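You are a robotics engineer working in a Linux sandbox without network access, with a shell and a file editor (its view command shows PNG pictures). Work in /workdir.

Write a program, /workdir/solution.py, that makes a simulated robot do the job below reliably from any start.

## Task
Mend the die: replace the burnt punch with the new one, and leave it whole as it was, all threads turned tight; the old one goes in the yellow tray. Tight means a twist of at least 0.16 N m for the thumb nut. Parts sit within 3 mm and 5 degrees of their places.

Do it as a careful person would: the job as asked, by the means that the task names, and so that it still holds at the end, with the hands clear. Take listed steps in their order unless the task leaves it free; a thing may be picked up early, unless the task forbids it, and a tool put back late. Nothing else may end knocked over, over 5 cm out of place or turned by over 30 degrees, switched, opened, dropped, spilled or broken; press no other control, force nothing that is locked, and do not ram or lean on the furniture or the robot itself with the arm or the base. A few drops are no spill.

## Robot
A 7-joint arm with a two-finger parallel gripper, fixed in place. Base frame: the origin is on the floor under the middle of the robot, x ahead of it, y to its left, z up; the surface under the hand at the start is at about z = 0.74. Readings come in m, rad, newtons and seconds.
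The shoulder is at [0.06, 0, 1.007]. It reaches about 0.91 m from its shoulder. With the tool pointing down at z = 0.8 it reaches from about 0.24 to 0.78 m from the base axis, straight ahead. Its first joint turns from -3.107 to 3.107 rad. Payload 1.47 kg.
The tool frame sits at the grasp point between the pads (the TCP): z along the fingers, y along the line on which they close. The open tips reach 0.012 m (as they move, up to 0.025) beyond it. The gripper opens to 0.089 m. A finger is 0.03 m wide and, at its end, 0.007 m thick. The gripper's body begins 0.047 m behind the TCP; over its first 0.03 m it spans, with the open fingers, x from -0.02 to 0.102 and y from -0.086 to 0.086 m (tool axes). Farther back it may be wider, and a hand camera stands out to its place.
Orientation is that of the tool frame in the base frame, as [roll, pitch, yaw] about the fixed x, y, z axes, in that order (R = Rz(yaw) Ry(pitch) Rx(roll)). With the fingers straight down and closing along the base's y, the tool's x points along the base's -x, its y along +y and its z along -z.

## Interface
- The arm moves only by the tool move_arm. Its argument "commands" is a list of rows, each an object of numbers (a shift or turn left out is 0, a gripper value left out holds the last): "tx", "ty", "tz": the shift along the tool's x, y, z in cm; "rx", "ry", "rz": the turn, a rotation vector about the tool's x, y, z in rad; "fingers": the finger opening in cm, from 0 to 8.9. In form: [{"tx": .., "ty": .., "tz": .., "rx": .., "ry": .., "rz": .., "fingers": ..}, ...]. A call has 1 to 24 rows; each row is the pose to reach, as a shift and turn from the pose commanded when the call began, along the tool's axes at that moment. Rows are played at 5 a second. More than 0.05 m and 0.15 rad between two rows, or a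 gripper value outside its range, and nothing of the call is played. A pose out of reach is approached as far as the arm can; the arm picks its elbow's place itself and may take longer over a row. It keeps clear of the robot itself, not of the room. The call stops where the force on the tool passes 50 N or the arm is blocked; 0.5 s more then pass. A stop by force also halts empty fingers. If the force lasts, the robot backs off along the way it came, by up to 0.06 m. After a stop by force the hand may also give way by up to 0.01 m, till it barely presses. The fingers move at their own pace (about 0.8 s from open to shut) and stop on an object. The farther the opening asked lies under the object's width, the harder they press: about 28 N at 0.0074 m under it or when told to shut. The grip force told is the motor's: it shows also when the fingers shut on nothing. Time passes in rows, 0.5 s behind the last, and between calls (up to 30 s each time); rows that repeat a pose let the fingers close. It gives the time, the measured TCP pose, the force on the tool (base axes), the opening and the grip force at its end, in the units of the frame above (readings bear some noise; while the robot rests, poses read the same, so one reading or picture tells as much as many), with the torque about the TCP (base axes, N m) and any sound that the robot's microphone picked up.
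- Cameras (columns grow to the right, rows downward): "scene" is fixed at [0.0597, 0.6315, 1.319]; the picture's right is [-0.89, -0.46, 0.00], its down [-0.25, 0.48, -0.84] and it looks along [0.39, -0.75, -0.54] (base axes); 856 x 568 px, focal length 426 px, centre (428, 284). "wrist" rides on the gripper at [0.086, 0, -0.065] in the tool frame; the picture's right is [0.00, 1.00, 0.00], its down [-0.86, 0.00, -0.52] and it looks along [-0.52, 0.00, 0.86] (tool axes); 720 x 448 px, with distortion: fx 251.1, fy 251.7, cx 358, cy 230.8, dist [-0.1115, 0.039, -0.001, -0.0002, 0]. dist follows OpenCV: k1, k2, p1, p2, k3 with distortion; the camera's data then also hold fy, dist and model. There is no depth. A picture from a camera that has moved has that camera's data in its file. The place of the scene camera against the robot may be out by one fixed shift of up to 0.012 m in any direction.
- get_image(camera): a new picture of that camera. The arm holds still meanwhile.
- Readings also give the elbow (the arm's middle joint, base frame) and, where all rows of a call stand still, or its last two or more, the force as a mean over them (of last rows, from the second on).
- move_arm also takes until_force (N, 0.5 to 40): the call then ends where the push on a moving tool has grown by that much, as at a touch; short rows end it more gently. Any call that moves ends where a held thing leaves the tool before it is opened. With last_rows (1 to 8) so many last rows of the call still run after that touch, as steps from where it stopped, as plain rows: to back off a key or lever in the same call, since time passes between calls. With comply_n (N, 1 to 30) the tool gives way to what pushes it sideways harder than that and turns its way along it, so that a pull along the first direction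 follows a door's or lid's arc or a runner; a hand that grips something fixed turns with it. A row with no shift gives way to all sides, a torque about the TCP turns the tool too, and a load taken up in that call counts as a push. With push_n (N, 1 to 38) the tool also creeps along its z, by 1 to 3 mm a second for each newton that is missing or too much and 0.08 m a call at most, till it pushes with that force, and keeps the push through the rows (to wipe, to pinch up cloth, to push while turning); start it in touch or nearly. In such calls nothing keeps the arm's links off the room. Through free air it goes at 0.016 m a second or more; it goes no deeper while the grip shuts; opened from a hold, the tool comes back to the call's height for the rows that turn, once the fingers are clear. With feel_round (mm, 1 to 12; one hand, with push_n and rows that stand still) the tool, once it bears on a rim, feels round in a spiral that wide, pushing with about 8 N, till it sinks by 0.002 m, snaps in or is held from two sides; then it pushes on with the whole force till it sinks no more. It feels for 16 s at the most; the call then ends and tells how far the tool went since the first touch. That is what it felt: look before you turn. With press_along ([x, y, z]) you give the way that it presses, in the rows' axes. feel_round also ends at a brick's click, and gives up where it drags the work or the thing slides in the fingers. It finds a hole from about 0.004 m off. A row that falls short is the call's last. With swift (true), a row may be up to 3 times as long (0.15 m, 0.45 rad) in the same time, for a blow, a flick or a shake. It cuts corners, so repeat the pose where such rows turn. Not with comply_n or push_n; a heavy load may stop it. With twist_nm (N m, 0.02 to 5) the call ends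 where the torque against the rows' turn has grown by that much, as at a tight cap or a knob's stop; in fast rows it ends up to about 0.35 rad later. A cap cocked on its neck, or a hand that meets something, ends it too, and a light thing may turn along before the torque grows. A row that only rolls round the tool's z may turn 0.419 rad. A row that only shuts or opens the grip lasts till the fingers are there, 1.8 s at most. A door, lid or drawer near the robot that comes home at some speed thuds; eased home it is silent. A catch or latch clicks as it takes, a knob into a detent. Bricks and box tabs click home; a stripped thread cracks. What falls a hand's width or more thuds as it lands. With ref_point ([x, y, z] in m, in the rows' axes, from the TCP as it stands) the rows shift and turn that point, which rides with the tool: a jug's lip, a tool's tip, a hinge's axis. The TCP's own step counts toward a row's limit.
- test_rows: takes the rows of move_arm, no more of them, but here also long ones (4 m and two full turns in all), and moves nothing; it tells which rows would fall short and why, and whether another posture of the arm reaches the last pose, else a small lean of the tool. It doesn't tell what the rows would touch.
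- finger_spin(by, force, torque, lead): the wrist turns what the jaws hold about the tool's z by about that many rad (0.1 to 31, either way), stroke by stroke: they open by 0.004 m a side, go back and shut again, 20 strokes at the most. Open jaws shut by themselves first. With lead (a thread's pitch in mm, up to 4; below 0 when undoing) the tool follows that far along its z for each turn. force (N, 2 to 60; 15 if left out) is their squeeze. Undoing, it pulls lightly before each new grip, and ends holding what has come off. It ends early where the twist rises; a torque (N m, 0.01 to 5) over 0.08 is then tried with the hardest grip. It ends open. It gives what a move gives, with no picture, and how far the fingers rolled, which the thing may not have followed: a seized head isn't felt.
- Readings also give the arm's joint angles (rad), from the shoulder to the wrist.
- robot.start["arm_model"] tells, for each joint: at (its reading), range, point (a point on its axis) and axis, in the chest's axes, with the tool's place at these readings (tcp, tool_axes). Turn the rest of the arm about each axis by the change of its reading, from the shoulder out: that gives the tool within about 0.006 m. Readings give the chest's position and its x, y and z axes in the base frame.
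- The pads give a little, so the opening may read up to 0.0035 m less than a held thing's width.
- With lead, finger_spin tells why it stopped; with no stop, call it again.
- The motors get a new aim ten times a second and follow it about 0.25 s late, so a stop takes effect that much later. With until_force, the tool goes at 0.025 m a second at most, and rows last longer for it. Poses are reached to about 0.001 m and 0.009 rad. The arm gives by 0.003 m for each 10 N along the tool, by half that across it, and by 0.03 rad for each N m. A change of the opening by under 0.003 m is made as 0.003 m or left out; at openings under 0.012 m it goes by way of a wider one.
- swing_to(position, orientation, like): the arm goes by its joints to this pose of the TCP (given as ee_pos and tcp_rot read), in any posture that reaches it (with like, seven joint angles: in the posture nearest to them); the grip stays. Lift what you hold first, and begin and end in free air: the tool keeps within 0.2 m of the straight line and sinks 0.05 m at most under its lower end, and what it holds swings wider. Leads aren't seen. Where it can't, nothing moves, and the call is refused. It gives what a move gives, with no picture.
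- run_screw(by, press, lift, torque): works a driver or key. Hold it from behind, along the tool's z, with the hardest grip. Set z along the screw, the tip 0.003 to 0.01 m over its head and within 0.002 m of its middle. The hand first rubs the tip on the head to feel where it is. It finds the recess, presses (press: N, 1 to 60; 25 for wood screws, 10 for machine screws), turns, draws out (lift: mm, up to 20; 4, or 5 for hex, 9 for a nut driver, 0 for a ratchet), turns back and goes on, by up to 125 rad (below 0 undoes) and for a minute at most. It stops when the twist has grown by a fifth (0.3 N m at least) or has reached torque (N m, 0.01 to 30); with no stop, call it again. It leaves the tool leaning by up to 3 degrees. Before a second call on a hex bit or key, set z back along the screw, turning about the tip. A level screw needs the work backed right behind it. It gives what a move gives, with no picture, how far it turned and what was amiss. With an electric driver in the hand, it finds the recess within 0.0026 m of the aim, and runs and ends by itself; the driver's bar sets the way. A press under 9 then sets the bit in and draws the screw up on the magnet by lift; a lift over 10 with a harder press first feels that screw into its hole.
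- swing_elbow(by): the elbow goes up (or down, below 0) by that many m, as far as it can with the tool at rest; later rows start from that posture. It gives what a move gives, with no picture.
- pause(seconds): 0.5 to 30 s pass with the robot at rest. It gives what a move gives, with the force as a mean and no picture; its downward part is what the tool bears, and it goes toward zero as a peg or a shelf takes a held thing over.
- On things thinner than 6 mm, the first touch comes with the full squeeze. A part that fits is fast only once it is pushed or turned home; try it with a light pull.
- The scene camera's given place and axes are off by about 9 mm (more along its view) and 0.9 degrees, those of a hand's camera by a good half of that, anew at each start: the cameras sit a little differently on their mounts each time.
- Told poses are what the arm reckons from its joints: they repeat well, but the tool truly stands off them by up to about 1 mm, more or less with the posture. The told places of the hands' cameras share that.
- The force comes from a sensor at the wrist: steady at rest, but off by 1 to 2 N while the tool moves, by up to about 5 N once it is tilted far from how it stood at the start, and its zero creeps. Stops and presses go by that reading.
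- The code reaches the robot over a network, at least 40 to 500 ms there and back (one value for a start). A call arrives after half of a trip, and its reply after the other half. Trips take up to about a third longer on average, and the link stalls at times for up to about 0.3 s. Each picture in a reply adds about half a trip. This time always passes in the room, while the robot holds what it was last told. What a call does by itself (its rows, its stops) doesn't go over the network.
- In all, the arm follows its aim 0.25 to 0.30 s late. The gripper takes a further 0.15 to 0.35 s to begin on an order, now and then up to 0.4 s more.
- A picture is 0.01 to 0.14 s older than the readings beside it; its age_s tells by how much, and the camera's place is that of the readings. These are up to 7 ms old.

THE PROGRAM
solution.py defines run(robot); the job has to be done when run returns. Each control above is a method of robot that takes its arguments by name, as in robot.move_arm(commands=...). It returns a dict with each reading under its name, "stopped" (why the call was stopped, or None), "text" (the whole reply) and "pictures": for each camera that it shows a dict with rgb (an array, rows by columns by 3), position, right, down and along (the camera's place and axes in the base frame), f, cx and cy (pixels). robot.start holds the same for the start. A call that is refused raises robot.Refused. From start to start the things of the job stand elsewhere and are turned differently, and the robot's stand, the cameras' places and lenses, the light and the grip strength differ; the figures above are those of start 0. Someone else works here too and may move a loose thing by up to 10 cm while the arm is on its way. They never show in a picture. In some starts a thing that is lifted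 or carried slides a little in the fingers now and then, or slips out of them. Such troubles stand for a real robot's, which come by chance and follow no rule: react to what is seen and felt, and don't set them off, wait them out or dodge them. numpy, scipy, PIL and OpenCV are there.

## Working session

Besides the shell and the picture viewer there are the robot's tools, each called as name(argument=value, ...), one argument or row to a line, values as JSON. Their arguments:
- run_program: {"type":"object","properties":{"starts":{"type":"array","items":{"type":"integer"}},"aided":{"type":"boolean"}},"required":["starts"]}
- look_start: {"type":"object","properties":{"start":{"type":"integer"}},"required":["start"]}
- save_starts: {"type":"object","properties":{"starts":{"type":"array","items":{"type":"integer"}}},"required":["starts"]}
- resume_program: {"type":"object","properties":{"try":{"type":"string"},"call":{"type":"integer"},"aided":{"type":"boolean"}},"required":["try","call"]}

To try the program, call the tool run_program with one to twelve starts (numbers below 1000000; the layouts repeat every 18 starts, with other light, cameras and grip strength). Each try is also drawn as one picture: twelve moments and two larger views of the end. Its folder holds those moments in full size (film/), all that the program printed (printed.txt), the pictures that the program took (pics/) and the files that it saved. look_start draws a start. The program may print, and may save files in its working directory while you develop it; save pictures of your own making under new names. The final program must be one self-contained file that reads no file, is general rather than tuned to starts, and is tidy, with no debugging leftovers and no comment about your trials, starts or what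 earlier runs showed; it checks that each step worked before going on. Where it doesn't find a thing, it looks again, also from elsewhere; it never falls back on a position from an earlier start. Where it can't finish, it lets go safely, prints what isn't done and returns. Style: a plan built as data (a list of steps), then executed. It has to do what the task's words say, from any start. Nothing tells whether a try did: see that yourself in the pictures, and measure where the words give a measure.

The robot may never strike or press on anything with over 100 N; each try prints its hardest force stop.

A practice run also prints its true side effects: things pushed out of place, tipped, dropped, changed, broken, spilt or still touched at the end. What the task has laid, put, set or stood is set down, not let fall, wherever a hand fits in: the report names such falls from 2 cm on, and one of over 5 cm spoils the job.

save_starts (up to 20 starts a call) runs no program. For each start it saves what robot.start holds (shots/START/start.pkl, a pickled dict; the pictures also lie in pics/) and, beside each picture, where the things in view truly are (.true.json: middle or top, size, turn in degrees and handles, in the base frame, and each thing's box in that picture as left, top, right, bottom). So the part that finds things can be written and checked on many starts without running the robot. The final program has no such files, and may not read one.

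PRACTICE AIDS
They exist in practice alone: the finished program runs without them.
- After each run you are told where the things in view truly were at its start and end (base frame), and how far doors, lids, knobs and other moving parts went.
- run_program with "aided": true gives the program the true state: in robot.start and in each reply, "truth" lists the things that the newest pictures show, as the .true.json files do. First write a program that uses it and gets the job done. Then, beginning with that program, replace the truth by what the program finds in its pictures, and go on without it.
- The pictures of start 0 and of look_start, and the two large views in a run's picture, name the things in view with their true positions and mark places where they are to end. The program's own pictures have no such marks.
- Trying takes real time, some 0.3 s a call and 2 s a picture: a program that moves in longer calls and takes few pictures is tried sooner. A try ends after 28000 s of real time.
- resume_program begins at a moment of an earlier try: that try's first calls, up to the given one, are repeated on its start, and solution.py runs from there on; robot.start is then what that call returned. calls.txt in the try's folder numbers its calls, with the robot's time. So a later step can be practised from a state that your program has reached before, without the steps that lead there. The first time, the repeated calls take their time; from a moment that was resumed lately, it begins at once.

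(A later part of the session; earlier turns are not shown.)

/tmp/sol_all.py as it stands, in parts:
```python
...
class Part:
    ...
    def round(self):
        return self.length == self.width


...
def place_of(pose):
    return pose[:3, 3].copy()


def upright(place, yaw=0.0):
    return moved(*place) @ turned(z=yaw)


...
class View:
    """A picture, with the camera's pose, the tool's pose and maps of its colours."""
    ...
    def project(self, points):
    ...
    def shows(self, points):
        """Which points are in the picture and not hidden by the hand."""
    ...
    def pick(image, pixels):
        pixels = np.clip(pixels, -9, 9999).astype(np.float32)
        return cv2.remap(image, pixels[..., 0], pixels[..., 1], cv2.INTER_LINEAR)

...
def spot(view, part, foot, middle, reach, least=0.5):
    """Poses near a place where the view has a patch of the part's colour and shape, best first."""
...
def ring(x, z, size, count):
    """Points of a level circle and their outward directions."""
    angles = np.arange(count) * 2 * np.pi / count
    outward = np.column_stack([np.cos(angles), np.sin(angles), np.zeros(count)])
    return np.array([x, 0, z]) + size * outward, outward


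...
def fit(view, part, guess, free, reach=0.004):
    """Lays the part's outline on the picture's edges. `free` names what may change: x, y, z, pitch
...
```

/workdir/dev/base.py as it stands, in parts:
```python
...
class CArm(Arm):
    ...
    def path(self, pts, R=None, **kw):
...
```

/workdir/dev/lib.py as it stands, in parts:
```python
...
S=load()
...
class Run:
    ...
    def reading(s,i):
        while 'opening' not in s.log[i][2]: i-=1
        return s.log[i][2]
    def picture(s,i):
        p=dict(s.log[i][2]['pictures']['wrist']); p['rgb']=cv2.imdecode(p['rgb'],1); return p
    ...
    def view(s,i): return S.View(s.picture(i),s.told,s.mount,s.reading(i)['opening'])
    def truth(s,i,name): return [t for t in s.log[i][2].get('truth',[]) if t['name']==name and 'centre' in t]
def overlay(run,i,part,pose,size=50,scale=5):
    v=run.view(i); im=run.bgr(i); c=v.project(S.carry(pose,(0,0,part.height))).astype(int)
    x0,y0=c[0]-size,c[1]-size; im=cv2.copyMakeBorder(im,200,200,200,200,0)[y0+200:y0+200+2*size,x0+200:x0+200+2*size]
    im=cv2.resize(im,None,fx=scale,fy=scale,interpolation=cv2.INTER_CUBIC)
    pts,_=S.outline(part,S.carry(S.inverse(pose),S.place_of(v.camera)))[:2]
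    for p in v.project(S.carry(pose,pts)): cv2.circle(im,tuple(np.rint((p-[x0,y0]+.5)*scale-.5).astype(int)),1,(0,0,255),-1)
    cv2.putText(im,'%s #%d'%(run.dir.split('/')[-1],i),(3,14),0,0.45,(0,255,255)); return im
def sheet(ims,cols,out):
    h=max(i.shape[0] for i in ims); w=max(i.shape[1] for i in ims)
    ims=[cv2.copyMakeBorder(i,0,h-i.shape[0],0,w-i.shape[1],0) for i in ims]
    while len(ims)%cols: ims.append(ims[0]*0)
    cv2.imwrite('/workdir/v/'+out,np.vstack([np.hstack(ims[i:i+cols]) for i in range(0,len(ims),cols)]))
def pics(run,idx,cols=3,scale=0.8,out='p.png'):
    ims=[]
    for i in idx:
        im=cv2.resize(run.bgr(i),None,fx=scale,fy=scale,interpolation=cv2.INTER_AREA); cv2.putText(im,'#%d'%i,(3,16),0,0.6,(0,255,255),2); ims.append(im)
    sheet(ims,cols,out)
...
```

```bash
cd /workdir/dev; cat src/5_job.py
```

```text
# ---------------------------------------------------------------- the job

def hand_points(opening):
    """Points on the underside of the hand, in the tool's frame."""
    points = [(x, y, -0.047) for x in np.linspace(-0.02, 0.102, 9) for y in np.linspace(-0.086, 0.086, 11)]
    points += list(ring(0, -0.077, 0.045, 16)[0])
    for z, thickness in ((finger_tip(opening), 0.008), (0.0, 0.014), (-0.015, 0.025), (-0.03, 0.04)):
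        points += [(x, side * (opening / 2 + y), z)
                   for x in (-FINGER_HALF, 0, FINGER_HALF) for side in (-1, 1) for y in (0, thickness)]
    return np.array(points)


class Floor:
    """A map of the bench from one view: how far each cell is from anything that is not bare bench."""
    CELL = 0.003

    def __init__(self, view, middle, reach, z):
        self.cells = grid(middle, reach, self.CELL)
        green = cv2.blur(view.map(view.colour['green'], self.cells, z), (3, 3))
        self.bare = np.pad(green[1:-1, 1:-1] > 0.4, 1)

    def claim(self, pose, length, width, bare=False):
        local = carry(inverse(pose), np.dstack([self.cells, np.zeros(self.bare.shape)]))
        self.bare[(np.abs(local[..., 0]) < length / 2) & (np.abs(local[..., 1]) < width / 2)] = bare

    def room(self):
        """A function that gives the free room round points."""
        free = self.CELL * cv2.distanceTransform(self.bare.astype(np.uint8), cv2.DIST_L2, 5)

        def room_at(points):
            index = np.rint((points[..., :2] - self.cells[0, 0]) / self.CELL).astype(int)
            index = np.clip(index, 0, len(free) - 1)
            return free[index[..., 1], index[..., 0]]
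        return room_at


class Job:
    """What is known of the bench, and the steps of the job."""

    def __init__(self, robot):
        self.robot, self.arm = robot, Arm(robot)
        self.told_mount = inverse(self.arm.pose) @ told_camera(robot.start['pictures']['wrist'])
        self.mount = self.told_mount
        self.bench = BENCH
        self.die = None         # on the bench under the die's middle; x along it, y toward the robot
        self.socket = None      # the burnt punch's place along the die
        self.in_hand = None     # the held part's pose in the tool's frame
        self.lying = {}         # where things were last seen or put, by (part, side)
        self.stack = HOME[PLATE] + PLATE.height

    # ------------------------------------------------------------ looking

    def look(self, picture=None):
        picture = picture or self.robot.get_image(camera='wrist')['pictures']['wrist']
        return View(picture, self.told_mount, self.mount, self.arm.opening)

    def look_down(self, place, height=0.21, yaw=None):
        """A view with the camera over a place, the TCP at a height over the bench."""
        yaw = bearing(place) if yaw is None else yaw
        self.travel(pointing_down((place[0], place[1], self.bench + height), yaw) @ moved(x=-CAMERA_OUT),
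                    fingers=0.07)
        return self.look()

    def in_die(self, along, height):
        return self.die @ moved(x=along, z=height)

    def along_die(self):
        """The two yaws that lay the tool's x along the die."""
        return heading(self.die), heading(self.die) + np.pi

    def nuts_seen(self, view, middle, reach):
        """The two thumb nuts on a blue plate near a place, or None."""
        for plate in spot(view, PLATE, self.bench + HOME[PLATE], middle, reach, 0.4):
            nuts = [spot(view, NUT, self.bench + HOME[NUT], carry(plate, (side * POST, 0, 0)), 0.03)
                    for side in (-1, 1)]
            if all(nuts) and abs(distance(nuts[0][0], nuts[1][0]) - 2 * POST) < 0.015:
                return [place_of(found[0]) for found in nuts]
        return None

    def set_die(self, nuts):
        middle, way = (nuts[0] + nuts[1]) / 2, nuts[1] - nuts[0]
        yaw = np.arctan2(way[1], way[0])
        if np.sin(yaw - bearing(middle)) < 0:
            yaw += np.pi
        self.die = upright((middle[0], middle[1], self.bench), yaw)

    def find_die(self):
        """Looks over whatever resembles the blue plate, then over the whole bench."""
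        view = self.look(self.robot.start['pictures']['wrist'])
        hints = [place_of(pose) for pose in spot(view, PLATE, self.bench + HOME[PLATE], SHOULDER + (0.45, 0, 0), 0.6, 0.15)]
        places = [place for place in hints if 0.4 < radius(place) < 0.8][:2]
        places += [SHOULDER + 0.6 * np.array([np.cos(way), np.sin(way), 0]) for way in (0, -0.6, 0.6, -1.2, 1.2)]
        for place in places:
            nuts = self.nuts_seen(self.look_down(place, 0.32), place, 0.3)
            if nuts:
                self.arm.raise_elbow()
                return self.set_die(nuts)
        raise Trouble('the die was not found')

    def feel_height(self):
        """Touches the middle of the top plate with the shut fingers."""
        top = HOME[PLATE] + PLATE.height
        tool = pointing_down(place_of(self.in_die(0, top + FINGER_TIP + 0.015)), self.along_die()[0])
        self.travel(tool, fingers=0.018)
        if not self.arm.creep(tool[2, 3] - 0.035, force=4):
            raise Trouble('the top plate was not felt')
        self.bench = self.arm.pose[2, 3] - finger_tip(self.arm.opening) - top
        self.die = at_height(self.die, self.bench)

    def calibrate(self):
        """Sights the nuts from several sides and solves for the camera's mount and their places."""
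        sightings = []
        along, across = heading(self.die), heading(self.die) - np.pi / 2
        for offset, height, yaw in ((POST, 0.20, along), (0.03, 0.27, along), (0, 0.21, across), (POST, 0.21, across),
                                    (-POST, 0.21, across), (-0.03, 0.27, along + np.pi), (-POST, 0.20, along + np.pi)):
            view = self.look_down(place_of(self.in_die(offset, 0)), height, yaw)
            for index, side in enumerate((-1, 1)):
                for guess in spot(view, NUT, self.bench + HOME[NUT], place_of(self.in_die(side * POST, 0)), 0.03)[:1]:
                    nut, met = fit(view, NUT, guess, 'x y z')
                    if met > 0.6:
                        top = carry(nut, (0, 0, NUT.height))
                        sightings.append((view, index, view.project(top), np.linalg.norm(top - place_of(view.camera))))
        if min(sum(index == k for _, index, _, _ in sightings) for k in (0, 1)) < 4:
            raise Trouble('the thumb nuts were not seen well enough')

        def unpack(values):
            mount = self.told_mount @ moved(*values[:3]) @ turned(*values[3:6])
            return mount, [carry(self.in_die(side * POST, HOME[NUT] + NUT.height), (*shift, 0))
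                           for side, shift in ((-1, values[6:8]), (1, values[8:]))]

        def misses(values):
            mount, nuts = unpack(values)
            result = [values[:3] / 0.03, values[3:6] / 0.05]
            for view, index, pixel, depth in sightings:
                view.mount = mount
                result.append((view.project(nuts[index]) - pixel) * depth / view.focal / 0.001)
            return np.concatenate(result)

        solved = least_squares(misses, np.zeros(10), loss='soft_l1', f_scale=0.5, x_scale=0.01)
        self.mount, nuts = unpack(solved.x)
        note('calib', np.round(solved.x * 1000, 1), 'res', np.round(solved.fun[6:], 1), 'n', len(sightings), np.round(nuts, 4).tolist(), 'gap', np.linalg.norm(nuts[1] - nuts[0]))
        if np.median(np.abs(solved.fun[6:])) > 1 or abs(np.linalg.norm(nuts[1] - nuts[0]) - 2 * POST) > 0.004:
            raise Trouble('the camera could not be calibrated')
        self.set_die(nuts)

    def confirm(self, view, part, guess, least=0.7):
        """The part's exact pose if the view shows it clearly at the guess, else None."""
        pose, met = fit(view, part, guess, 'x y' if part.round else 'x y yaw')
        note('   confirm', part.name, np.round(place_of(pose), 4), 'met %.2f' % met)
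        if part is NEW_PUNCH:
            face = view.map(view.colour['gold'] * view.brightness, grid(place_of(pose), 0.006, 0.001),
                            pose[2, 3] + part.height)
            if face.min() <= 0.5 * np.median(face):
                return None
        return pose if met > least else None

    def lookouts(self, last):
        """Views (place, height, yaw) to search with: where a thing should be, then all round the die."""
        along, back = self.along_die()
        views = [] if last is None else [(place_of(last), 0.21, None), (place_of(last), 0.33, None)]
        return views + [(carry(self.die, (x, y, 0)), 0.31, yaw) for x, y, yaw in (
            (-0.08, 0.03, along), (0.08, 0.03, back), (0, 0.14, None), (-0.12, -0.08, None), (0.12, -0.08, None))]

    def find(self, part, side=0):
        """Finds a part that stands on the bench. Gives its pose and a view from over it."""
        last = self.lying.get((part, side))
        rejected = []
        for place, height, yaw in self.lookouts(last):
            view = self.look_down(place, height, yaw)
            guesses = spot(view, part, self.bench, place, 0.15 if height < 0.3 else 0.35, 0.45)
            if last is not None:
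                guesses.sort(key=lambda guess: distance(guess, last))
            for guess in guesses:
                x, y, _ = carry(inverse(self.die), place_of(guess))
                if ((abs(x) < 0.11 and abs(y) < 0.04) or any(distance(guess, other) < 0.015 for other in rejected)
                        or self.confirm(view, part, guess, 0.55) is None):
                    continue
                close = view
                if height > 0.3 or np.linalg.norm((place_of(guess) - place)[:2]) > 0.04:
                    close = self.look_down(place_of(guess))
                for guess in spot(close, part, self.bench, place_of(guess), 0.03, 0.45)[:1]:
                    pose = self.confirm(close, part, guess)
                    if pose is not None:
                        self.lying[part, side] = pose
                        return pose, close
                rejected.append(guess)
        raise Trouble(f'the {part.name} was not found')

    def find_burnt_punch(self):
        """The darker of the two punch heads."""
        view = self.look_down(place_of(self.die))
        shade = [np.median(view.map(view.brightness, grid(place_of(self.in_die(side * SOCKET, 0)), 0.005, 0.001),
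                                    self.bench + HOME[OLD_PUNCH] + OLD_PUNCH.height)) for side in (-1, 1)]
        note('shade', shade)
        if min(shade) > 0.75 * max(shade):
            raise Trouble('the burnt punch could not be told from the sound one')
        self.socket = SOCKET * (-1, 1)[int(np.argmin(shade))]

    # ------------------------------------------------------------ choosing poses

    def gap_to_die(self, points):
        """The least distance of points from the die as it now stands."""
        local = np.abs(carry(inverse(self.die), points))
        boxes = ((0, 0.108, 0.024, self.stack), (POST, 0.012, 0.012, DIE_TOP), (0, 0.125, 0.04, 0.03))
        return min(np.linalg.norm(np.maximum(np.abs(local - (x, 0, 0)) - half, 0), axis=1).min()
                   for x, *half in boxes)

    def awkwardness(self, tool, opening, room=None):
        """How poor a tool pose on the bench is: out of reach, close to the die or to other things."""
        points = carry(tool, hand_points(opening))
        cost = 1000 * max(0, span(moved(z=0.02) @ tool) - SPAN) + 0.05 * abs(roll_of(tool))
        cost += 100 * (abs(roll_of(tool)) > MAX_ROLL) + 200 * max(0, 0.018 - self.gap_to_die(points))
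        if room:
            cost += 100 * np.mean(np.maximum(0, 0.015 - room(points[points[:, 2] < self.bench + 0.065])))
        return cost

    def free_place(self, part, side):
        """A bare place in front of the die. Room is left for the parts that come off later."""
        view = self.look_down(carry(self.die, (0.05, 0.12, 0)), 0.30)
        floor = Floor(view, carry(self.die, (0.05, 0.2, 0)), 0.36, self.bench)
        spots = carry(self.die, [(x, y, 0) for x in np.arange(-0.2, 0.32, 0.01) for y in np.arange(0.135, 0.34, 0.005)])
        wishes = (((PLATE, 0), (0, 0.15)), ((BAR, 0), (0, 0.24)), ((NUT, -1), (0.17, 0.16)), ((NUT, 1), (0.17, 0.24)))
        for (other, other_side), wish in wishes:
            if (other, other_side) in self.lying and (other, other_side) != (part, side):
                continue
            spine = np.outer(np.linspace(-0.5, 0.5, 9) * (other.length - other.width), self.die[:3, 0])
            room = floor.room()(spots[:, None] + spine).min(1) - other.width / 2
            room[(radius(spots) < 0.29) | (radius(spots) > 0.66)] = 0
            best = np.argmax(np.minimum(room, 0.045) - 0.08 * np.linalg.norm(spots - carry(self.die, (*wish, 0)), axis=1))
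            pose = upright(spots[best], heading(self.die))
            if (other, other_side) == (part, side):
                note('park', part.name, np.round(carry(inverse(self.die), spots[best]), 3), 'room %.3f' % room[best])
                if room[best] < 0.02:
                    raise Trouble(f'there is no room for the {part.name}')
                return pose
            floor.claim(pose, other.length, other.width)

    def tray_poses(self, tray, in_hand):
        """Tool poses that stand a punch, so held, in the tray."""
        return [upright(carry(tray, (x, y, TRAY_FLOOR)), yaw) @ inverse(in_hand)
                for x, y in ((0, 0), (-0.025, 0), (0.025, 0), (0, -0.012), (0, 0.012))
                for yaw in bearing(place_of(tray)) + np.arange(-4, 5) * 0.3]

    def tray_cost(self, tray, tool, in_hand):
        return self.awkwardness(tool, 0.04) + 10 * distance(tool @ in_hand, tray)

    # ------------------------------------------------------------ handling

    def travel(self, goal, fingers=None):
        """Up to where everything clears the die, across, and down to the goal."""
        arm = self.arm
        clear = self.bench + DIE_TOP + 0.012 + (arm.held.grip + 0.003 if arm.held else FINGER_TIP)
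        if arm.aim[2, 3] < clear - 0.003:
            arm.go(at_height(arm.aim, clear))
        arm.go(at_height(goal, max(clear, goal[2, 3])), fingers)
        if goal[2, 3] < clear:
            arm.go(goal)

    def close_on(self, part, pose):
        """Lowers the open fingers round a part that lies at `pose` under them, and grips it."""
        self.arm.fingers(0)
        if abs(self.arm.opening - part.width) > 0.003:
            self.arm.fingers(part.width + 0.018)
            raise Trouble(f'the fingers did not close on the {part.name}')
        self.arm.held, self.in_hand = part, inverse(self.arm.aim) @ pose

    def lower_to(self, tool, part):
        self.arm.go(at_height(tool, self.arm.aim[2, 3]))
        if self.arm.creep(tool[2, 3], force=5, step=0.004) and self.arm.pose[2, 3] > tool[2, 3] + 0.003:
            raise Trouble(f'the fingers met something on the way to the {part.name}')

    def let_go(self):
        part, self.arm.held = self.arm.held, None
        self.arm.fingers(part.width + 0.014)

    def take_from_die(self, part, along, hold):
        """Draws a part, held by `hold`, straight up off its posts or out of its socket."""
        pose = self.in_die(along, HOME[part])
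        tool = pose @ hold
        self.travel(moved(z=0.03) @ tool, fingers=part.width + 0.016)
        self.lower_to(tool, part)
        self.close_on(part, pose)
        self.check_grip('taken')
        if self.arm.creep(self.arm.aim[2, 3] + 0.042, force=20, step=0.005):
            self.arm.creep(tool[2, 3], force=20)
            self.let_go()
            raise Trouble(f'the {part.name} is stuck')
        self.check_grip('lifted')

    def take_from_bench(self, part, side, holds):
        """Finds a part and picks it up by the handiest of `holds` (yaw is free on round parts)."""
        pose, view = self.find(part, side)
        opening = part.width + 0.02
        floor = Floor(view, place_of(pose), 0.16, self.bench)
        floor.claim(pose, 1.3 * part.length, 1.3 * part.width, bare=True)
        room = floor.room()
        yaws = np.arange(24) * np.pi / 12 if part.round else (0, np.pi)
        cost, hold = min(((extra + self.awkwardness(pose @ grasp(part, yaw, pitch), opening, room), grasp(part, yaw, pitch))
                          for pitch, extra in holds for yaw in yaws), key=lambda option: option[0])
        note('take', part.name, 'cost %.2f roll %.2f lean' % (cost, roll_of(pose @ hold)), np.round(yaw_and_lean(pose @ hold)[1], 2))
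        self.travel(moved(z=0.04) @ pose @ hold, fingers=opening)
        view = self.look()
        for guess in spot(view, part, self.bench, place_of(pose), 0.015, 0.35)[:1]:
            seen = self.confirm(view, part, upright(place_of(guess), heading(pose)) if part.round else pose)
            if seen is not None and distance(seen, pose) < 0.006:
                break
        else:
            raise Trouble(f'the {part.name} is not where it was')
        self.lower_to(upright(place_of(seen), heading(pose) if part.round else heading(seen)) @ hold, part)
        self.close_on(part, seen)
        self.check_grip('taken')
        self.arm.go(moved(z=0.03) @ self.arm.aim, step=0.01)
        self.check_grip('lifted')

    def check_grip(self, tag=''):
        """Measures how the held part sits in the fingers."""
        part = self.arm.held
        view = self.look()
        guess = view.tool @ self.in_hand
        guess = guess @ turned(z=heading(inverse(guess) @ view.tool)) if part.round else guess
        pose, met = fit(view, part, guess, 'x y z pitch')
        off = inverse(guess) @ pose
        note('   grip', tag, part.name, np.round(place_of(off) * 1000, 1), np.round(np.degrees(rotvec(off)[1]), 1), 'met %.2f' % met, 'op', self.arm.opening)

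    def set_down(self, tool):
        """Lowers the held part till the ground bears it, and lets go."""
        self.travel(moved(z=0.03) @ tool)
        self.check_grip('down')
        self.arm.creep(tool[2, 3] + 0.008, force=4, step=0.004) or self.arm.creep(tool[2, 3] - 0.012, force=4)
        note('   set down at %.1f mm' % ((self.arm.pose[2, 3] - tool[2, 3]) * 1000))
        self.let_go()
        self.arm.go(moved(z=0.035) @ self.arm.aim, step=0.02)

    def park(self, part, side, pose):
        yaws = (0, np.pi) if not part.round else np.arange(12) * np.pi / 6
        self.set_down(min((pose @ turned(z=yaw) @ inverse(self.in_hand) for yaw in yaws),
                          key=lambda tool: self.awkwardness(tool, part.width + 0.014)
                          + 0.1 * abs(roll_of(tool) - roll_of(self.arm.aim)) + abs(np.sin(heading(tool) - heading(self.die)))))
        self.lying[part, side] = pose

    def put_in_die(self, tool, drop):
        """Lowers the held part into its place from `drop` above."""
        part = self.arm.held
        self.travel(moved(z=drop + 0.006) @ tool)
        self.check_grip('die')
        self.arm.creep(tool[2, 3] - 0.004, force=8)
        note('   home at %.1f mm' % ((self.arm.pose[2, 3] - tool[2, 3]) * 1000), np.round((place_of(self.arm.pose) - place_of(tool)) * 1000, 1))
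        if self.arm.pose[2, 3] > tool[2, 3] + 0.003:
            raise Trouble(f'the {part.name} did not go home')
        self.let_go()
        self.arm.go(moved(z=0.035) @ self.arm.aim, step=0.02)

    # ------------------------------------------------------------ the nuts

    def nut_hold(self, side):
        """The nut's home, turned to face outward, and the pitch with which the arm reaches over it."""
        place = place_of(self.in_die(side * POST, HOME[NUT]))
        home = upright(place, bearing(place))
        for pitch in np.arange(0, 0.2, 0.005):
            if span(moved(z=0.016) @ home @ grasp(NUT, 0, pitch)) <= SPAN:
                return home, pitch
        raise Trouble('a thumb nut is out of reach')

    def nut_is_fast(self):
        """A light pull on the gripped nut."""
        return self.arm.creep(self.arm.aim[2, 3] + 0.005, force=4, step=0.001)

    def remove_nut(self, side):
        arm = self.arm
        berth = self.free_place(NUT, side)
        home, pitch = self.nut_hold(side)
        seat = home @ grasp(NUT, 0, pitch)
        tool = seat @ turned(z=MAX_ROLL)
        self.travel(moved(z=0.03) @ tool, fingers=0.046)
        self.lower_to(tool, NUT)
        rise = 0.0
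        for stroke in range(14):
            self.close_on(NUT, moved(z=rise) @ home)
            if stroke == 0: self.check_grip('on stud')
            rise += 2 * MAX_ROLL * THREAD_LEAD
            arm.roll(-2 * MAX_ROLL, place_of(seat) + (0, 0, rise))
            if not self.nut_is_fast():
                break
            arm.held = None
            arm.fingers(0.040)
            arm.roll(2 * MAX_ROLL, place_of(seat) + (0, 0, rise))
        else:
            raise Trouble('a thumb nut does not come off')
        note('strokes', stroke + 1, 'pitch', pitch, arm.joints)
        self.in_hand = inverse(grasp(NUT, 0))
        self.check_grip('lifted')
        self.park(NUT, side, berth)

    def refit_nut(self, side):
        arm = self.arm
        home, pitch = self.nut_hold(side)
        self.take_from_bench(NUT, side, [(pitch, 0)])
        seat = home @ grasp(NUT, 0, pitch)
        rise = STUD_TOP - HOME[NUT]
        self.travel(moved(z=rise + 0.006) @ seat)
        self.check_grip('die')
        if not arm.creep(seat[2, 3] + rise - 0.004, force=4, step=0.001):
            raise Trouble('the stud was not felt')
        note('   stud at %.1f' % ((arm.pose[2, 3] - seat[2, 3]) * 1000), np.round((place_of(arm.pose) - place_of(seat)) * 1000, 1))
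        rise = arm.pose[2, 3] - seat[2, 3] - 0.0005
        turn, total = MAX_ROLL, 0
        for stroke in range(14):
            rise = max(0, rise - turn * THREAD_LEAD)
            start = arm.joints[6]
            seated = arm.roll(turn, place_of(seat) + (0, 0, rise), twist_nm=0.1)
            total += arm.joints[6] - start
            if seated:
                break
            if stroke == 0 and not self.nut_is_fast():
                raise Trouble('the thread did not take')
            arm.held = None
            arm.fingers(0.040)
            turn = 2 * MAX_ROLL
            arm.roll(-turn, place_of(seat) + (0, 0, rise))
            self.close_on(NUT, moved(z=rise) @ home)
        note('ran down %.1f rad, rise %.1f' % (total, rise * 1000), 'twist', arm.twist)
        arm.held = None
        arm.fingers(0.040)
        arm.go(seat @ turned(z=-0.6))
        zero = arm.twist
        self.close_on(NUT, home)
        for _ in range(12):
            arm.roll(0.12, place_of(seat), rate=0.04)
            note('   twist %.2f' % (arm.twist - zero))
            if arm.twist - zero > TIGHT:
                break
        else:
            raise Trouble('a thumb nut does not get tight')
        self.let_go()
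        arm.go(moved(z=0.035) @ arm.aim, step=0.02)
        del self.lying[NUT, side]

    # ------------------------------------------------------------ the plates and the punches

    def remove_plate(self, part):
        berth = self.free_place(part, 0)
        self.take_from_die(part, 0, min((grasp(part, yaw) for yaw in (0, np.pi)), key=lambda hold: abs(roll_of(self.die @ hold))))
        self.stack = HOME[part]
        self.park(part, 0, berth)

    def refit_plate(self, part):
        self.take_from_bench(part, 0, [(0, 0)])
        tools = [self.in_die(0, HOME[part]) @ turned(z=yaw) @ inverse(self.in_hand) for yaw in (0, np.pi)]
        self.put_in_die(min(tools, key=lambda tool: abs(roll_of(tool) - roll_of(self.arm.aim))), STUD_TOP - HOME[part])
        self.stack = HOME[part] + part.height
        del self.lying[part, 0]

    def socket_hold(self, part, pitch):
        """The hold on a punch in the socket, the camera toward the die's middle if the arm can."""
        inward = np.pi * (self.socket > 0)
        for yaw in (inward, inward + np.pi):
            tool = self.in_die(self.socket, HOME[part]) @ grasp(part, yaw, pitch)
            if span(moved(z=0.048) @ tool) <= SPAN + 0.002 and abs(roll_of(tool)) < MAX_ROLL:
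                return grasp(part, yaw, pitch)
        return None

    def discard_old_punch(self):
        tray, _ = self.find(TRAY)
        options = []
        for pitch in np.arange(0, 0.46, 0.05):
            hold = self.socket_hold(OLD_PUNCH, pitch)
            if hold is not None:
                cost = min(self.tray_cost(tray, tool, inverse(hold)) for tool in self.tray_poses(tray, inverse(hold)))
                options.append((cost + 2 * pitch, pitch, hold))
        cost, pitch, hold = min(options, key=lambda option: option[0])
        note('old punch pitch', pitch, 'cost %.2f' % cost)
        self.take_from_die(OLD_PUNCH, self.socket, hold)
        tool = min(self.tray_poses(tray, self.in_hand), key=lambda tool: self.tray_cost(tray, tool, self.in_hand))
        self.set_down(tool)

    def fit_new_punch(self):
        pitches = [pitch for pitch in np.arange(-0.2, 0.41, 0.05) if self.socket_hold(NEW_PUNCH, pitch) is not None]
        self.take_from_bench(NEW_PUNCH, 0, [(pitch, 2 * abs(pitch)) for pitch in pitches])
        pitch = np.arcsin(self.in_hand[0, 2])
        self.put_in_die(self.in_die(self.socket, HOME[NEW_PUNCH]) @ self.socket_hold(NEW_PUNCH, pitch), PUNCH_PLATE_TOP - HOME[NEW_PUNCH])

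    def withdraw(self):
        self.look_down(carry(self.die, (0.05, 0.08, 0)), 0.32)


PLAN = [
    ('find the die', Job.find_die),
    ('feel its height', Job.feel_height),
    ('calibrate the camera', Job.calibrate),
    ('find the new punch', Job.find, NEW_PUNCH),
    ('find the tray', Job.find, TRAY),
    ('take off the first thumb nut', Job.remove_nut, -1),
    ('take off the second thumb nut', Job.remove_nut, 1),
    ('take off the top plate', Job.remove_plate, PLATE),
    ('take off the backing bar', Job.remove_plate, BAR),
    ('find the burnt punch', Job.find_burnt_punch),
    ('put the burnt punch in the tray', Job.discard_old_punch),
    ('put the new punch in', Job.fit_new_punch),
    ('put the backing bar back', Job.refit_plate, BAR),
    ('put the top plate back', Job.refit_plate, PLATE),
    ('screw the first thumb nut tight', Job.refit_nut, -1),
    ('screw the second thumb nut tight', Job.refit_nut, 1),
    ('withdraw', Job.withdraw),
]


def run(robot):
    job = Job(robot)
    for number, (name, action, *arguments) in enumerate(PLAN):
        note('==', name)
        try:
            action(job, *arguments)
        except Trouble as trouble:
            print(f'{trouble}; not done: ' + ', '.join(step[0] for step in PLAN[number:]))
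            job.look()
            return
    print('The die is mended.')
```

```bash
cd /workdir/dev; ls ../runs | tail -12; cat > t1.py <<'E'
from lib import *
for name in ('016_start2','016_start6','016_start0'):
    r=Run(name); print(name, r.txt[:600])
    tr=[t for t in r.log[0][2]['truth']]
    for i in r.pics[:10]:
        v=S.View(r.picture(i),r.told,r.told,r.reading(i)['opening'])
        out=[]
        for t in r.truth(i,'thumb nut'):
            c=np.array(t['centre'])
            g=S.spot(v,S.NUT,0.882,c,0.03,0.2)
            if g:
                p,met=S.fit(v,S.NUT,g[0],'x y z')
                out.append('%s met %.2f  n50 %d'%(np.round((S.place_of(p)-c+[0,0,0.009])*1000,1),met,len(S.spot(v,S.NUT,0.882,c,0.03,0.5))))
            else: out.append('none')
        print(i,out)
E
python t1.py
```

```text
014_start13
015_start0
015_start15
015_start5
016_start0
016_start1
016_start12
016_start15
016_start17
016_start2
016_start5
016_start6
016_start2 [   0 #1] == find the die
[  18 #5] == feel its height
[  26 #8] == calibrate the camera
[  54 #24] real time 117

0 ['[ 60.2  -2.9 -19.8] met 0.61  n50 1', '[ 21.5 -11.2  -1. ] met 0.64  n50 2']
3 ['[-3.4 -1.9  5.8] met 0.87  n50 1', '[-5.2  0.9 10. ] met 0.74  n50 1']
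10 ['[ 0.6 -3.8  6.6] met 1.00  n50 1', '[ -1.  -10.3   2.5] met 0.80  n50 1']
12 ['none', '[-1.1 -2.3  7.6] met 0.68  n50 1']
14 ['[-3.2 -1.1  7.2] met 0.60  n50 1', '[-5.  -2.5  1.8] met 0.85  n50 1']
16 ['[-4.3 -0.2  6.2] met 1.00  n50 1', 'none']
18 ['none', '[-4.3 -0.1  6.2] met 1.00  n50 1']
20 ['[1.4 3.6 7.2] met 0.56  n50 1', 'none']
22 ['[ -4.1 -49.2  33.5] met 0.39  n50 2', '[-0.2  4.6  5.7] met 1.00  n50 1']
23 ['[ -3.5 -41.9  30. ] met 0.39  n50 2', '[-0.3  4.5  5.9] met 1.00  n50 1']
016_start6 [   0 #1] == find the die
[  19 #5] == feel its height
[  27 #8] == calibrate the camera
[  47 #23] calib [  2.2  -2.5 -13.5   9.7   1.6  -2.7   0.5 -11.6   0.4 -11.6] res [-0.1 -0.2 -0.2 -0.   0.1  0.1 -0.   0.  -0.1 -0.1  0.3 -0.1  0.   0.1 -0.   0.2 -0.1 -0.   0.1 -0.1] n 10 [[0.5388, -0.4653, 0.9004], [0.6632, -0.3409, 0.9004]] gap 0.17594466862603989
[  47 #23] == find the new punch
[  56 #26]    confirm new punch [ 0.4713 -0.4077  0.7404] met 1.00
[  61 #28]    confirm new punch [ 0.4714 -0.4079  0.7404] met 1.00
[  61 #28] == find the tray
[  73 #33]    confirm yellow tray [ 0.8257 -0.2
0 ['[ 27.2  -5.7 -16.1] met 0.77  n50 1', '[ 64.8 -25.7 -56.3] met 0.31  n50 0']
3 ['[-9.2  7.1 -6.3] met 0.94  n50 2', '[-6.4 10.7 -2.8] met 0.81  n50 1']
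10 ['[-8.5 -5.6 -8.5] met 1.00  n50 1', '[-13.7 -10.6 -11.9] met 0.90  n50 1']
12 ['[-11.2  -7.4  -1.5] met 0.95  n50 0', '[-9.8 -6.2 -8.8] met 0.94  n50 1']
14 ['[-5.6  8.7 -9.5] met 0.82  n50 1', '[ -6.9   7.9 -11.5] met 0.86  n50 1']
16 ['[ -5.5   9.3 -10.1] met 1.00  n50 1', 'none']
18 ['none', '[-5.9  8.5 -9.4] met 1.00  n50 1']
20 ['[10.5  6.4 -9.9] met 0.77  n50 1', '[10.1  8.2 -1.5] met 1.00  n50 0']
22 ['[ 14.5   9.6 -11.9] met 0.77  n50 2', '[ 8.3  5.4 -8. ] met 1.00  n50 1']
25 ['none', '[-10.1  -6.5  -8.7] met 1.00  n50 1']
016_start0 [   0 #1] == find the die
[  16 #5] == feel its height
[  24 #8] == calibrate the camera
[  49 #23] calib [ 4.8 -2.  -0.9  7.8 -9.5  3.1 -2.4 -3.9 -2.5 -5.1] res [-0.1 -0.2 -0.   0.1  0.2  0.4 -0.1 -0.1 -0.2 -0.3  0.1  0.2 -0.1  0.1  0.2  0.1  0.1 -0.1  0.  -0.1] n 10 [[0.5386, -0.3243, 0.9], [0.6629, -0.2, 0.9]] gap 0.17584292352685577
[  49 #23] == find the new punch
[  59 #26]    confirm new punch [ 0.4878 -0.431   0.74  ] met 1.00
[  64 #28]    confirm new punch [ 0.4878 -0.432   0.74  ] met 1.00
[  64 #28] == find the tray
[  77 #33]    confirm yellow tray [ 0.8282 -0.2145  0.74  ] met 0.
0 ['[2.2 0.6 3.9] met 0.75  n50 1', '[ 25.6   0.9 -15.7] met 0.94  n50 1']
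3 ['[-3.3  4.5  1.4] met 0.90  n50 1', '[-0.4  5.3  5.1] met 0.92  n50 1']
10 ['[-5.   0.9  1.4] met 1.00  n50 1', '[-8.5 -4.6 -1.3] met 0.95  n50 1']
12 ['none', '[-4.1  0.4  2.6] met 0.74  n50 1']
14 ['[ 1.4  7.1 -3. ] met 0.83  n50 1', '[-0.5  3.2 -1.2] met 0.85  n50 1']
16 ['[0.8 5.1 1. ] met 1.00  n50 1', 'none']
18 ['none', '[0.2 4.7 0.9] met 1.00  n50 1']
20 ['[ 5.6  1.3 -0.9] met 0.88  n50 1', 'none']
22 ['[ 9.4  5.1 -2.5] met 0.90  n50 1', '[ 4.7 -0.9  1.9] met 1.00  n50 1']
25 ['none', '[-5.6  0.2  2.2] met 1.00  n50 1']
```

```bash
cd /workdir/dev; cat > t1.py <<'E'
from lib import *
ims=[]
for name in ('016_start2','016_start6','016_start0'):
    r=Run(name)
    for i in (10,12,14,20,22):
        v=S.View(r.picture(i),r.told,r.told,r.reading(i)['opening']); r.mount=r.told
        for t in r.truth(i,'thumb nut'):
            c=np.array(t['centre'])
            g=S.spot(v,S.NUT,0.882,c,0.03,0.2)
            if g:
                p,met=S.fit(v,S.NUT,g[0],'x y z')
                im=overlay(r,i,S.NUT,p,size=40,scale=3); cv2.putText(im,'%.2f'%met,(3,34),0,0.5,(0,255,255)); ims.append(im)
sheet(ims,8,'p.png')
E
python t1.py
```

```text
(no output)
```

View /workdir/v/p.png

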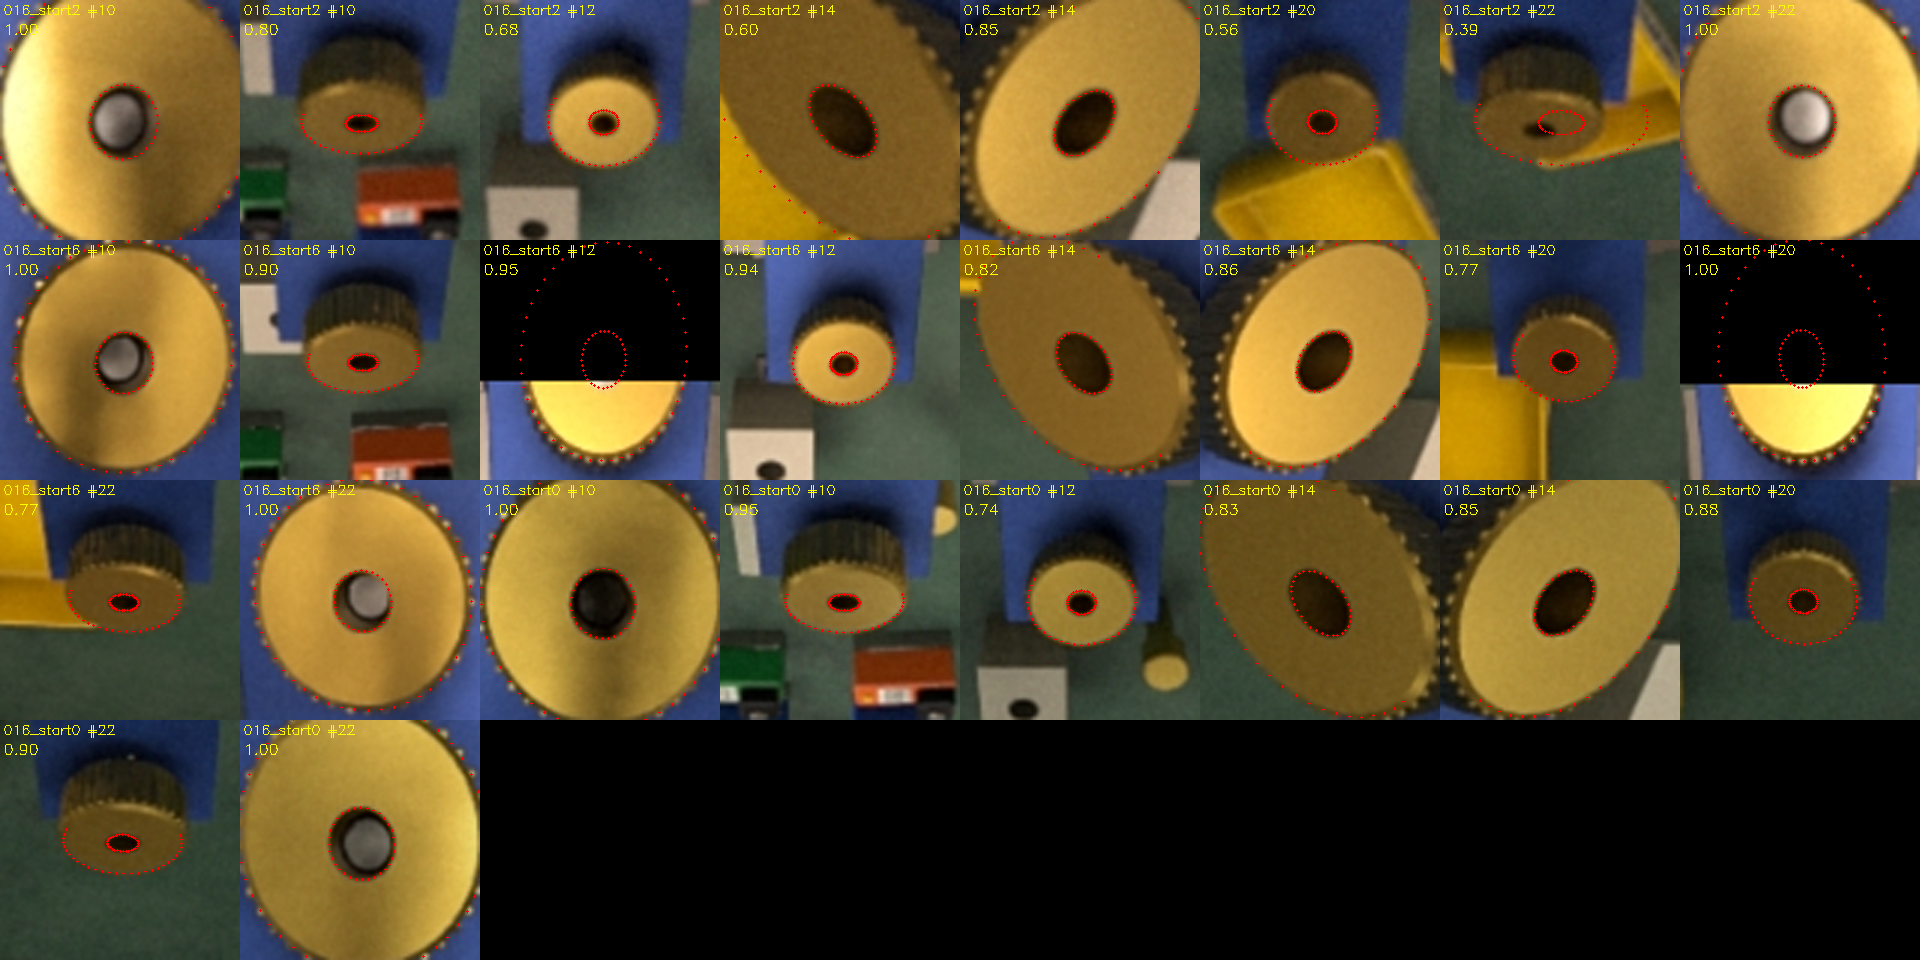

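```bash
cd /workdir/dev; cat > t2.py <<'E'
from lib import *
import collections
names=[os.path.basename(p) for p in sorted(glob.glob('/workdir/runs/016*'))]
for name in names:
    r=Run(name); st=collections.defaultdict(list)
    for i in r.pics[1:40]:
        v=r.view(i); rgb=cv2.GaussianBlur(r.picture(i)['rgb'].astype(np.float32),(0,0),1.0)+3
        for nm,dz,offs in (('thumb nut',0.009,S.ring(0,0,0.009,8)[0]),('new punch',0.029,S.ring(0,0,0.003,4)[0]),('yellow tray',-0.013,S.ring(0,0,0.02,8)[0]),('black backing bar',0.005,S.ring(0,0,0.006,4)[0])):
            for t in r.truth(i,nm):
                c=np.array(t['centre'])
                if nm.startswith('black') and c[2]>0.8: continue
                P=c+[0,0,dz]+offs
                if not v.shows(P).all() or np.linalg.norm(c-S.place_of(v.camera))>0.45: continue
                px=v.pick(rgb,v.project(P)[None])[0]; st[nm].append(np.median(px,0))
    out=name
    for nm,a in st.items():
        a=np.array(a); s=(a[:,0]-a[:,2])/a[:,0]; out+=' | %s sat %s r %s g/r %s'%(nm[:6],np.round(np.percentile(s,[10,50,90]),2),np.percentile(a[:,0],[10,90]).astype(int),np.round(np.median(a[:,1]/a[:,0]),2))
    print(out)
print(r.log[r.pics[3]][2]['truth'][0])
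E
python t2.py; grep -h "confirm backing\|confirm top\|confirm yellow" ../runs/016*/notes.txt | awk '{print $(NF-6),$(NF-5),$NF}' | sort | tr '\n' ';' | cut -c1-2500
```

```text
016_start0 | thumb  sat [0.62 0.67 0.73] r [ 89 217] g/r 0.8 | new pu sat [-0.82  0.66  0.69] r [ 60 239] g/r 0.82 | yellow sat [-0.35  0.9   0.98] r [ 93 182] g/r 0.79 | black  sat [0.17 0.19 0.2 ] r [39 46] g/r 0.93
016_start1 | thumb  sat [0.65 0.68 0.73] r [101 243] g/r 0.78 | yellow sat [0.73 0.92 0.98] r [179 223] g/r 0.76 | new pu sat [0.65 0.7  0.8 ] r [ 66 244] g/r 0.76 | black  sat [0.21 0.22 0.23] r [38 57] g/r 0.89
016_start12 | thumb  sat [0.64 0.68 0.75] r [ 76 217] g/r 0.8 | new pu sat [0.54 0.65 0.7 ] r [129 235] g/r 0.83 | yellow sat [0.72 0.94 0.98] r [151 186] g/r 0.79 | black  sat [0.2  0.21 0.22] r [23 36] g/r 0.93
016_start15 | thumb  sat [0.65 0.66 0.73] r [ 91 206] g/r 0.82 | new pu sat [0.64 0.64 0.65] r [142 225] g/r 0.83 | yellow sat [0.75 0.95 0.98] r [165 205] g/r 0.8 | black  sat [0.16 0.18 0.24] r [35 52] g/r 0.93
016_start17 | thumb  sat [0.67 0.7  0.76] r [ 83 215] g/r 0.75 | new pu sat [0.6  0.68 0.7 ] r [ 87 249] g/r 0.77 | yellow sat [0.76 0.97 0.98] r [167 181] g/r 0.74 | black  sat [0.22 0.24 0.27] r [39 49] g/r 0.86
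016_start2 | thumb  sat [0.62 0.67 0.7 ] r [ 92 227] g/r 0.78 | new pu sat [0.59 0.64 0.69] r [100 161] g/r 0.79 | yellow sat [0.97 0.98 0.98] r [193 203] g/r 0.75
016_start5 | thumb  sat [0.65 0.7  0.75] r [103 250] g/r 0.75 | new pu sat [0.18 0.68 0.79] r [ 54 255] g/r 0.74 | yellow sat [0.68 0.93 0.98] r [160 201] g/r 0.73 | black  sat [0.23 0.27 0.29] r [42 55] g/r 0.84
016_start6 | thumb  sat [0.67 0.69 0.74] r [102 228] g/r 0.75 | new pu sat [0.58 0.66 0.73] r [ 91 257] g/r 0.78 | yellow sat [0.76 0.98 0.98] r [181 205] g/r 0.74 | black  sat [0.25 0.27 0.31] r [38 55] g/r 0.85
{'name': 'flange pilot', 'centre': [0.601, -0.403, 0.775], 'size': [0.041, 0.041, 0.034], 'yaw': -135.0, 'tilt': 0, 'foot_top_z': [0.758, 0.792]}
[ 0.8054 0.11;[ 0.8282 0.51;[ 0.83 0.98;[ 0.8307 0.96;[ 0.8308 0.95;[ 0.8308 0.95;backing bar 0.15;backing bar 0.15;backing bar 0.18;backing bar 0.21;backing bar 0.24;backing bar 0.27;backing bar 0.28;backing bar 0.30;backing bar 0.30;backing bar 0.33;backing bar 0.65;backing bar 0.65;backing bar 0.67;backing bar 0.67;bar [ 0.24;bar [ 0.27;bar [ 0.28;bar [ 0.74;bar [ 0.74;bar [ 0.78;bar [0.4703 0.79;bar [0.4708 0.76;bar [0.4708 0.76;plate [ 1.00;plate [ 1.00;plate [ 1.00;tray [ 0.63;tray [ 0.73;tray [ 0.87;tray [ 0.96;tray [ 0.96;tray [ 0.96;tray [ 0.96;tray [ 0.96;tray [ 0.96;tray [ 0.96;tray [ 0.97;tray [ 0.97;tray [0.6449 0.95;tray [0.6449 0.95;tray [0.645 0.95;tray [0.6458 0.75;yellow tray 0.70;yellow tray 0.86;yellow tray 0.91;yellow tray 0.91;yellow tray 0.96;yellow tray 0.96;yellow tray 0.97;yellow tray 0.97;
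```

```bash
cd /workdir/dev; grep -H "confirm backing" ../runs/016*/notes.txt | cut -c9-110 | awk '$NF>0.5'; cat > t3.py <<'E'
from lib import *
ims=[]
for name in ('016_start12','016_start17','016_start6'):
    r=Run(name)
    m=[x for x in re.findall(r'#(\d+)\]    confirm backing bar \[([^\]]*)\] met (\S+)',r.txt) if float(x[2])>0.5][0]
    i=int(m[0])-1; t=r.truth(i,'black backing bar'); t=[x for x in t if x['centre'][2]<0.8][0]
    v=r.view(i); g=S.upright(np.array(t['centre'])-[0,0,0.005],np.radians(t['yaw']))
    p,met=S.fit(v,S.BAR,g,'x y yaw'); print(met,S.place_of(p)-S.place_of(g),t)
    im=overlay(r,i,S.BAR,p,size=130,scale=4)[340:700]; ims.append(np.clip(im*1.8,0,255).astype(np.uint8))
sheet(ims,1,'p.png')
E
python t3.py
```

```text
016_start1/notes.txt:[ 543 #227]    confirm backing bar [0.4708 0.0408 0.74  ] met 0.76
016_start1/notes.txt:[ 543 #227]    confirm backing bar [0.4708 0.0408 0.74  ] met 0.76
016_start1/notes.txt:[ 551 #230]    confirm backing bar [0.4703 0.0401 0.74  ] met 0.79
016_start12/notes.txt:[ 540 #239]    confirm backing bar [0.3002 0.1701 0.7399] met 0.67
016_start12/notes.txt:[ 540 #239]    confirm backing bar [0.3002 0.1701 0.7399] met 0.67
016_start17/notes.txt:[ 438 #228]    confirm backing bar [0.3642 0.2411 0.7403] met 0.65
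016_start17/notes.txt:[ 438 #228]    confirm backing bar [0.3642 0.2411 0.7403] met 0.65
016_start6/notes.txt:[ 455 #228]    confirm backing bar [ 0.4242 -0.2269  0.7404] met 0.74
016_start6/notes.txt:[ 455 #228]    confirm backing bar [ 0.4242 -0.2269  0.7404] met 0.74
016_start6/notes.txt:[ 462 #231]    confirm backing bar [ 0.4243 -0.2266  0.7404] met 0.78
0.6695652173913044 [0.0002 0.0001 0.    ] {'name': 'black backing bar', 'centre': [0.3, 0.17, 0.745], 'size': [0.216, 0.032, 0.01], 'yaw': -90.0, 'tilt': 0, 'foot_top_z': [0.74, 0.75]}
0.6486486486486487 [ 0.0003 -0.0009  0.    ] {'name': 'black backing bar', 'centre': [0.364, 0.242, 0.745], 'size': [0.216, 0.032, 0.01], 'yaw': -90.0, 'tilt': 0, 'foot_top_z': [0.74, 0.75]}
0.7327586206896551 [0.0003 0.0001 0.    ] {'name': 'black backing bar', 'centre': [0.424, -0.227, 0.745], 'size': [0.216, 0.032, 0.01], 'yaw': -135.0, 'tilt': 0, 'foot_top_z': [0.74, 0.75]}
```

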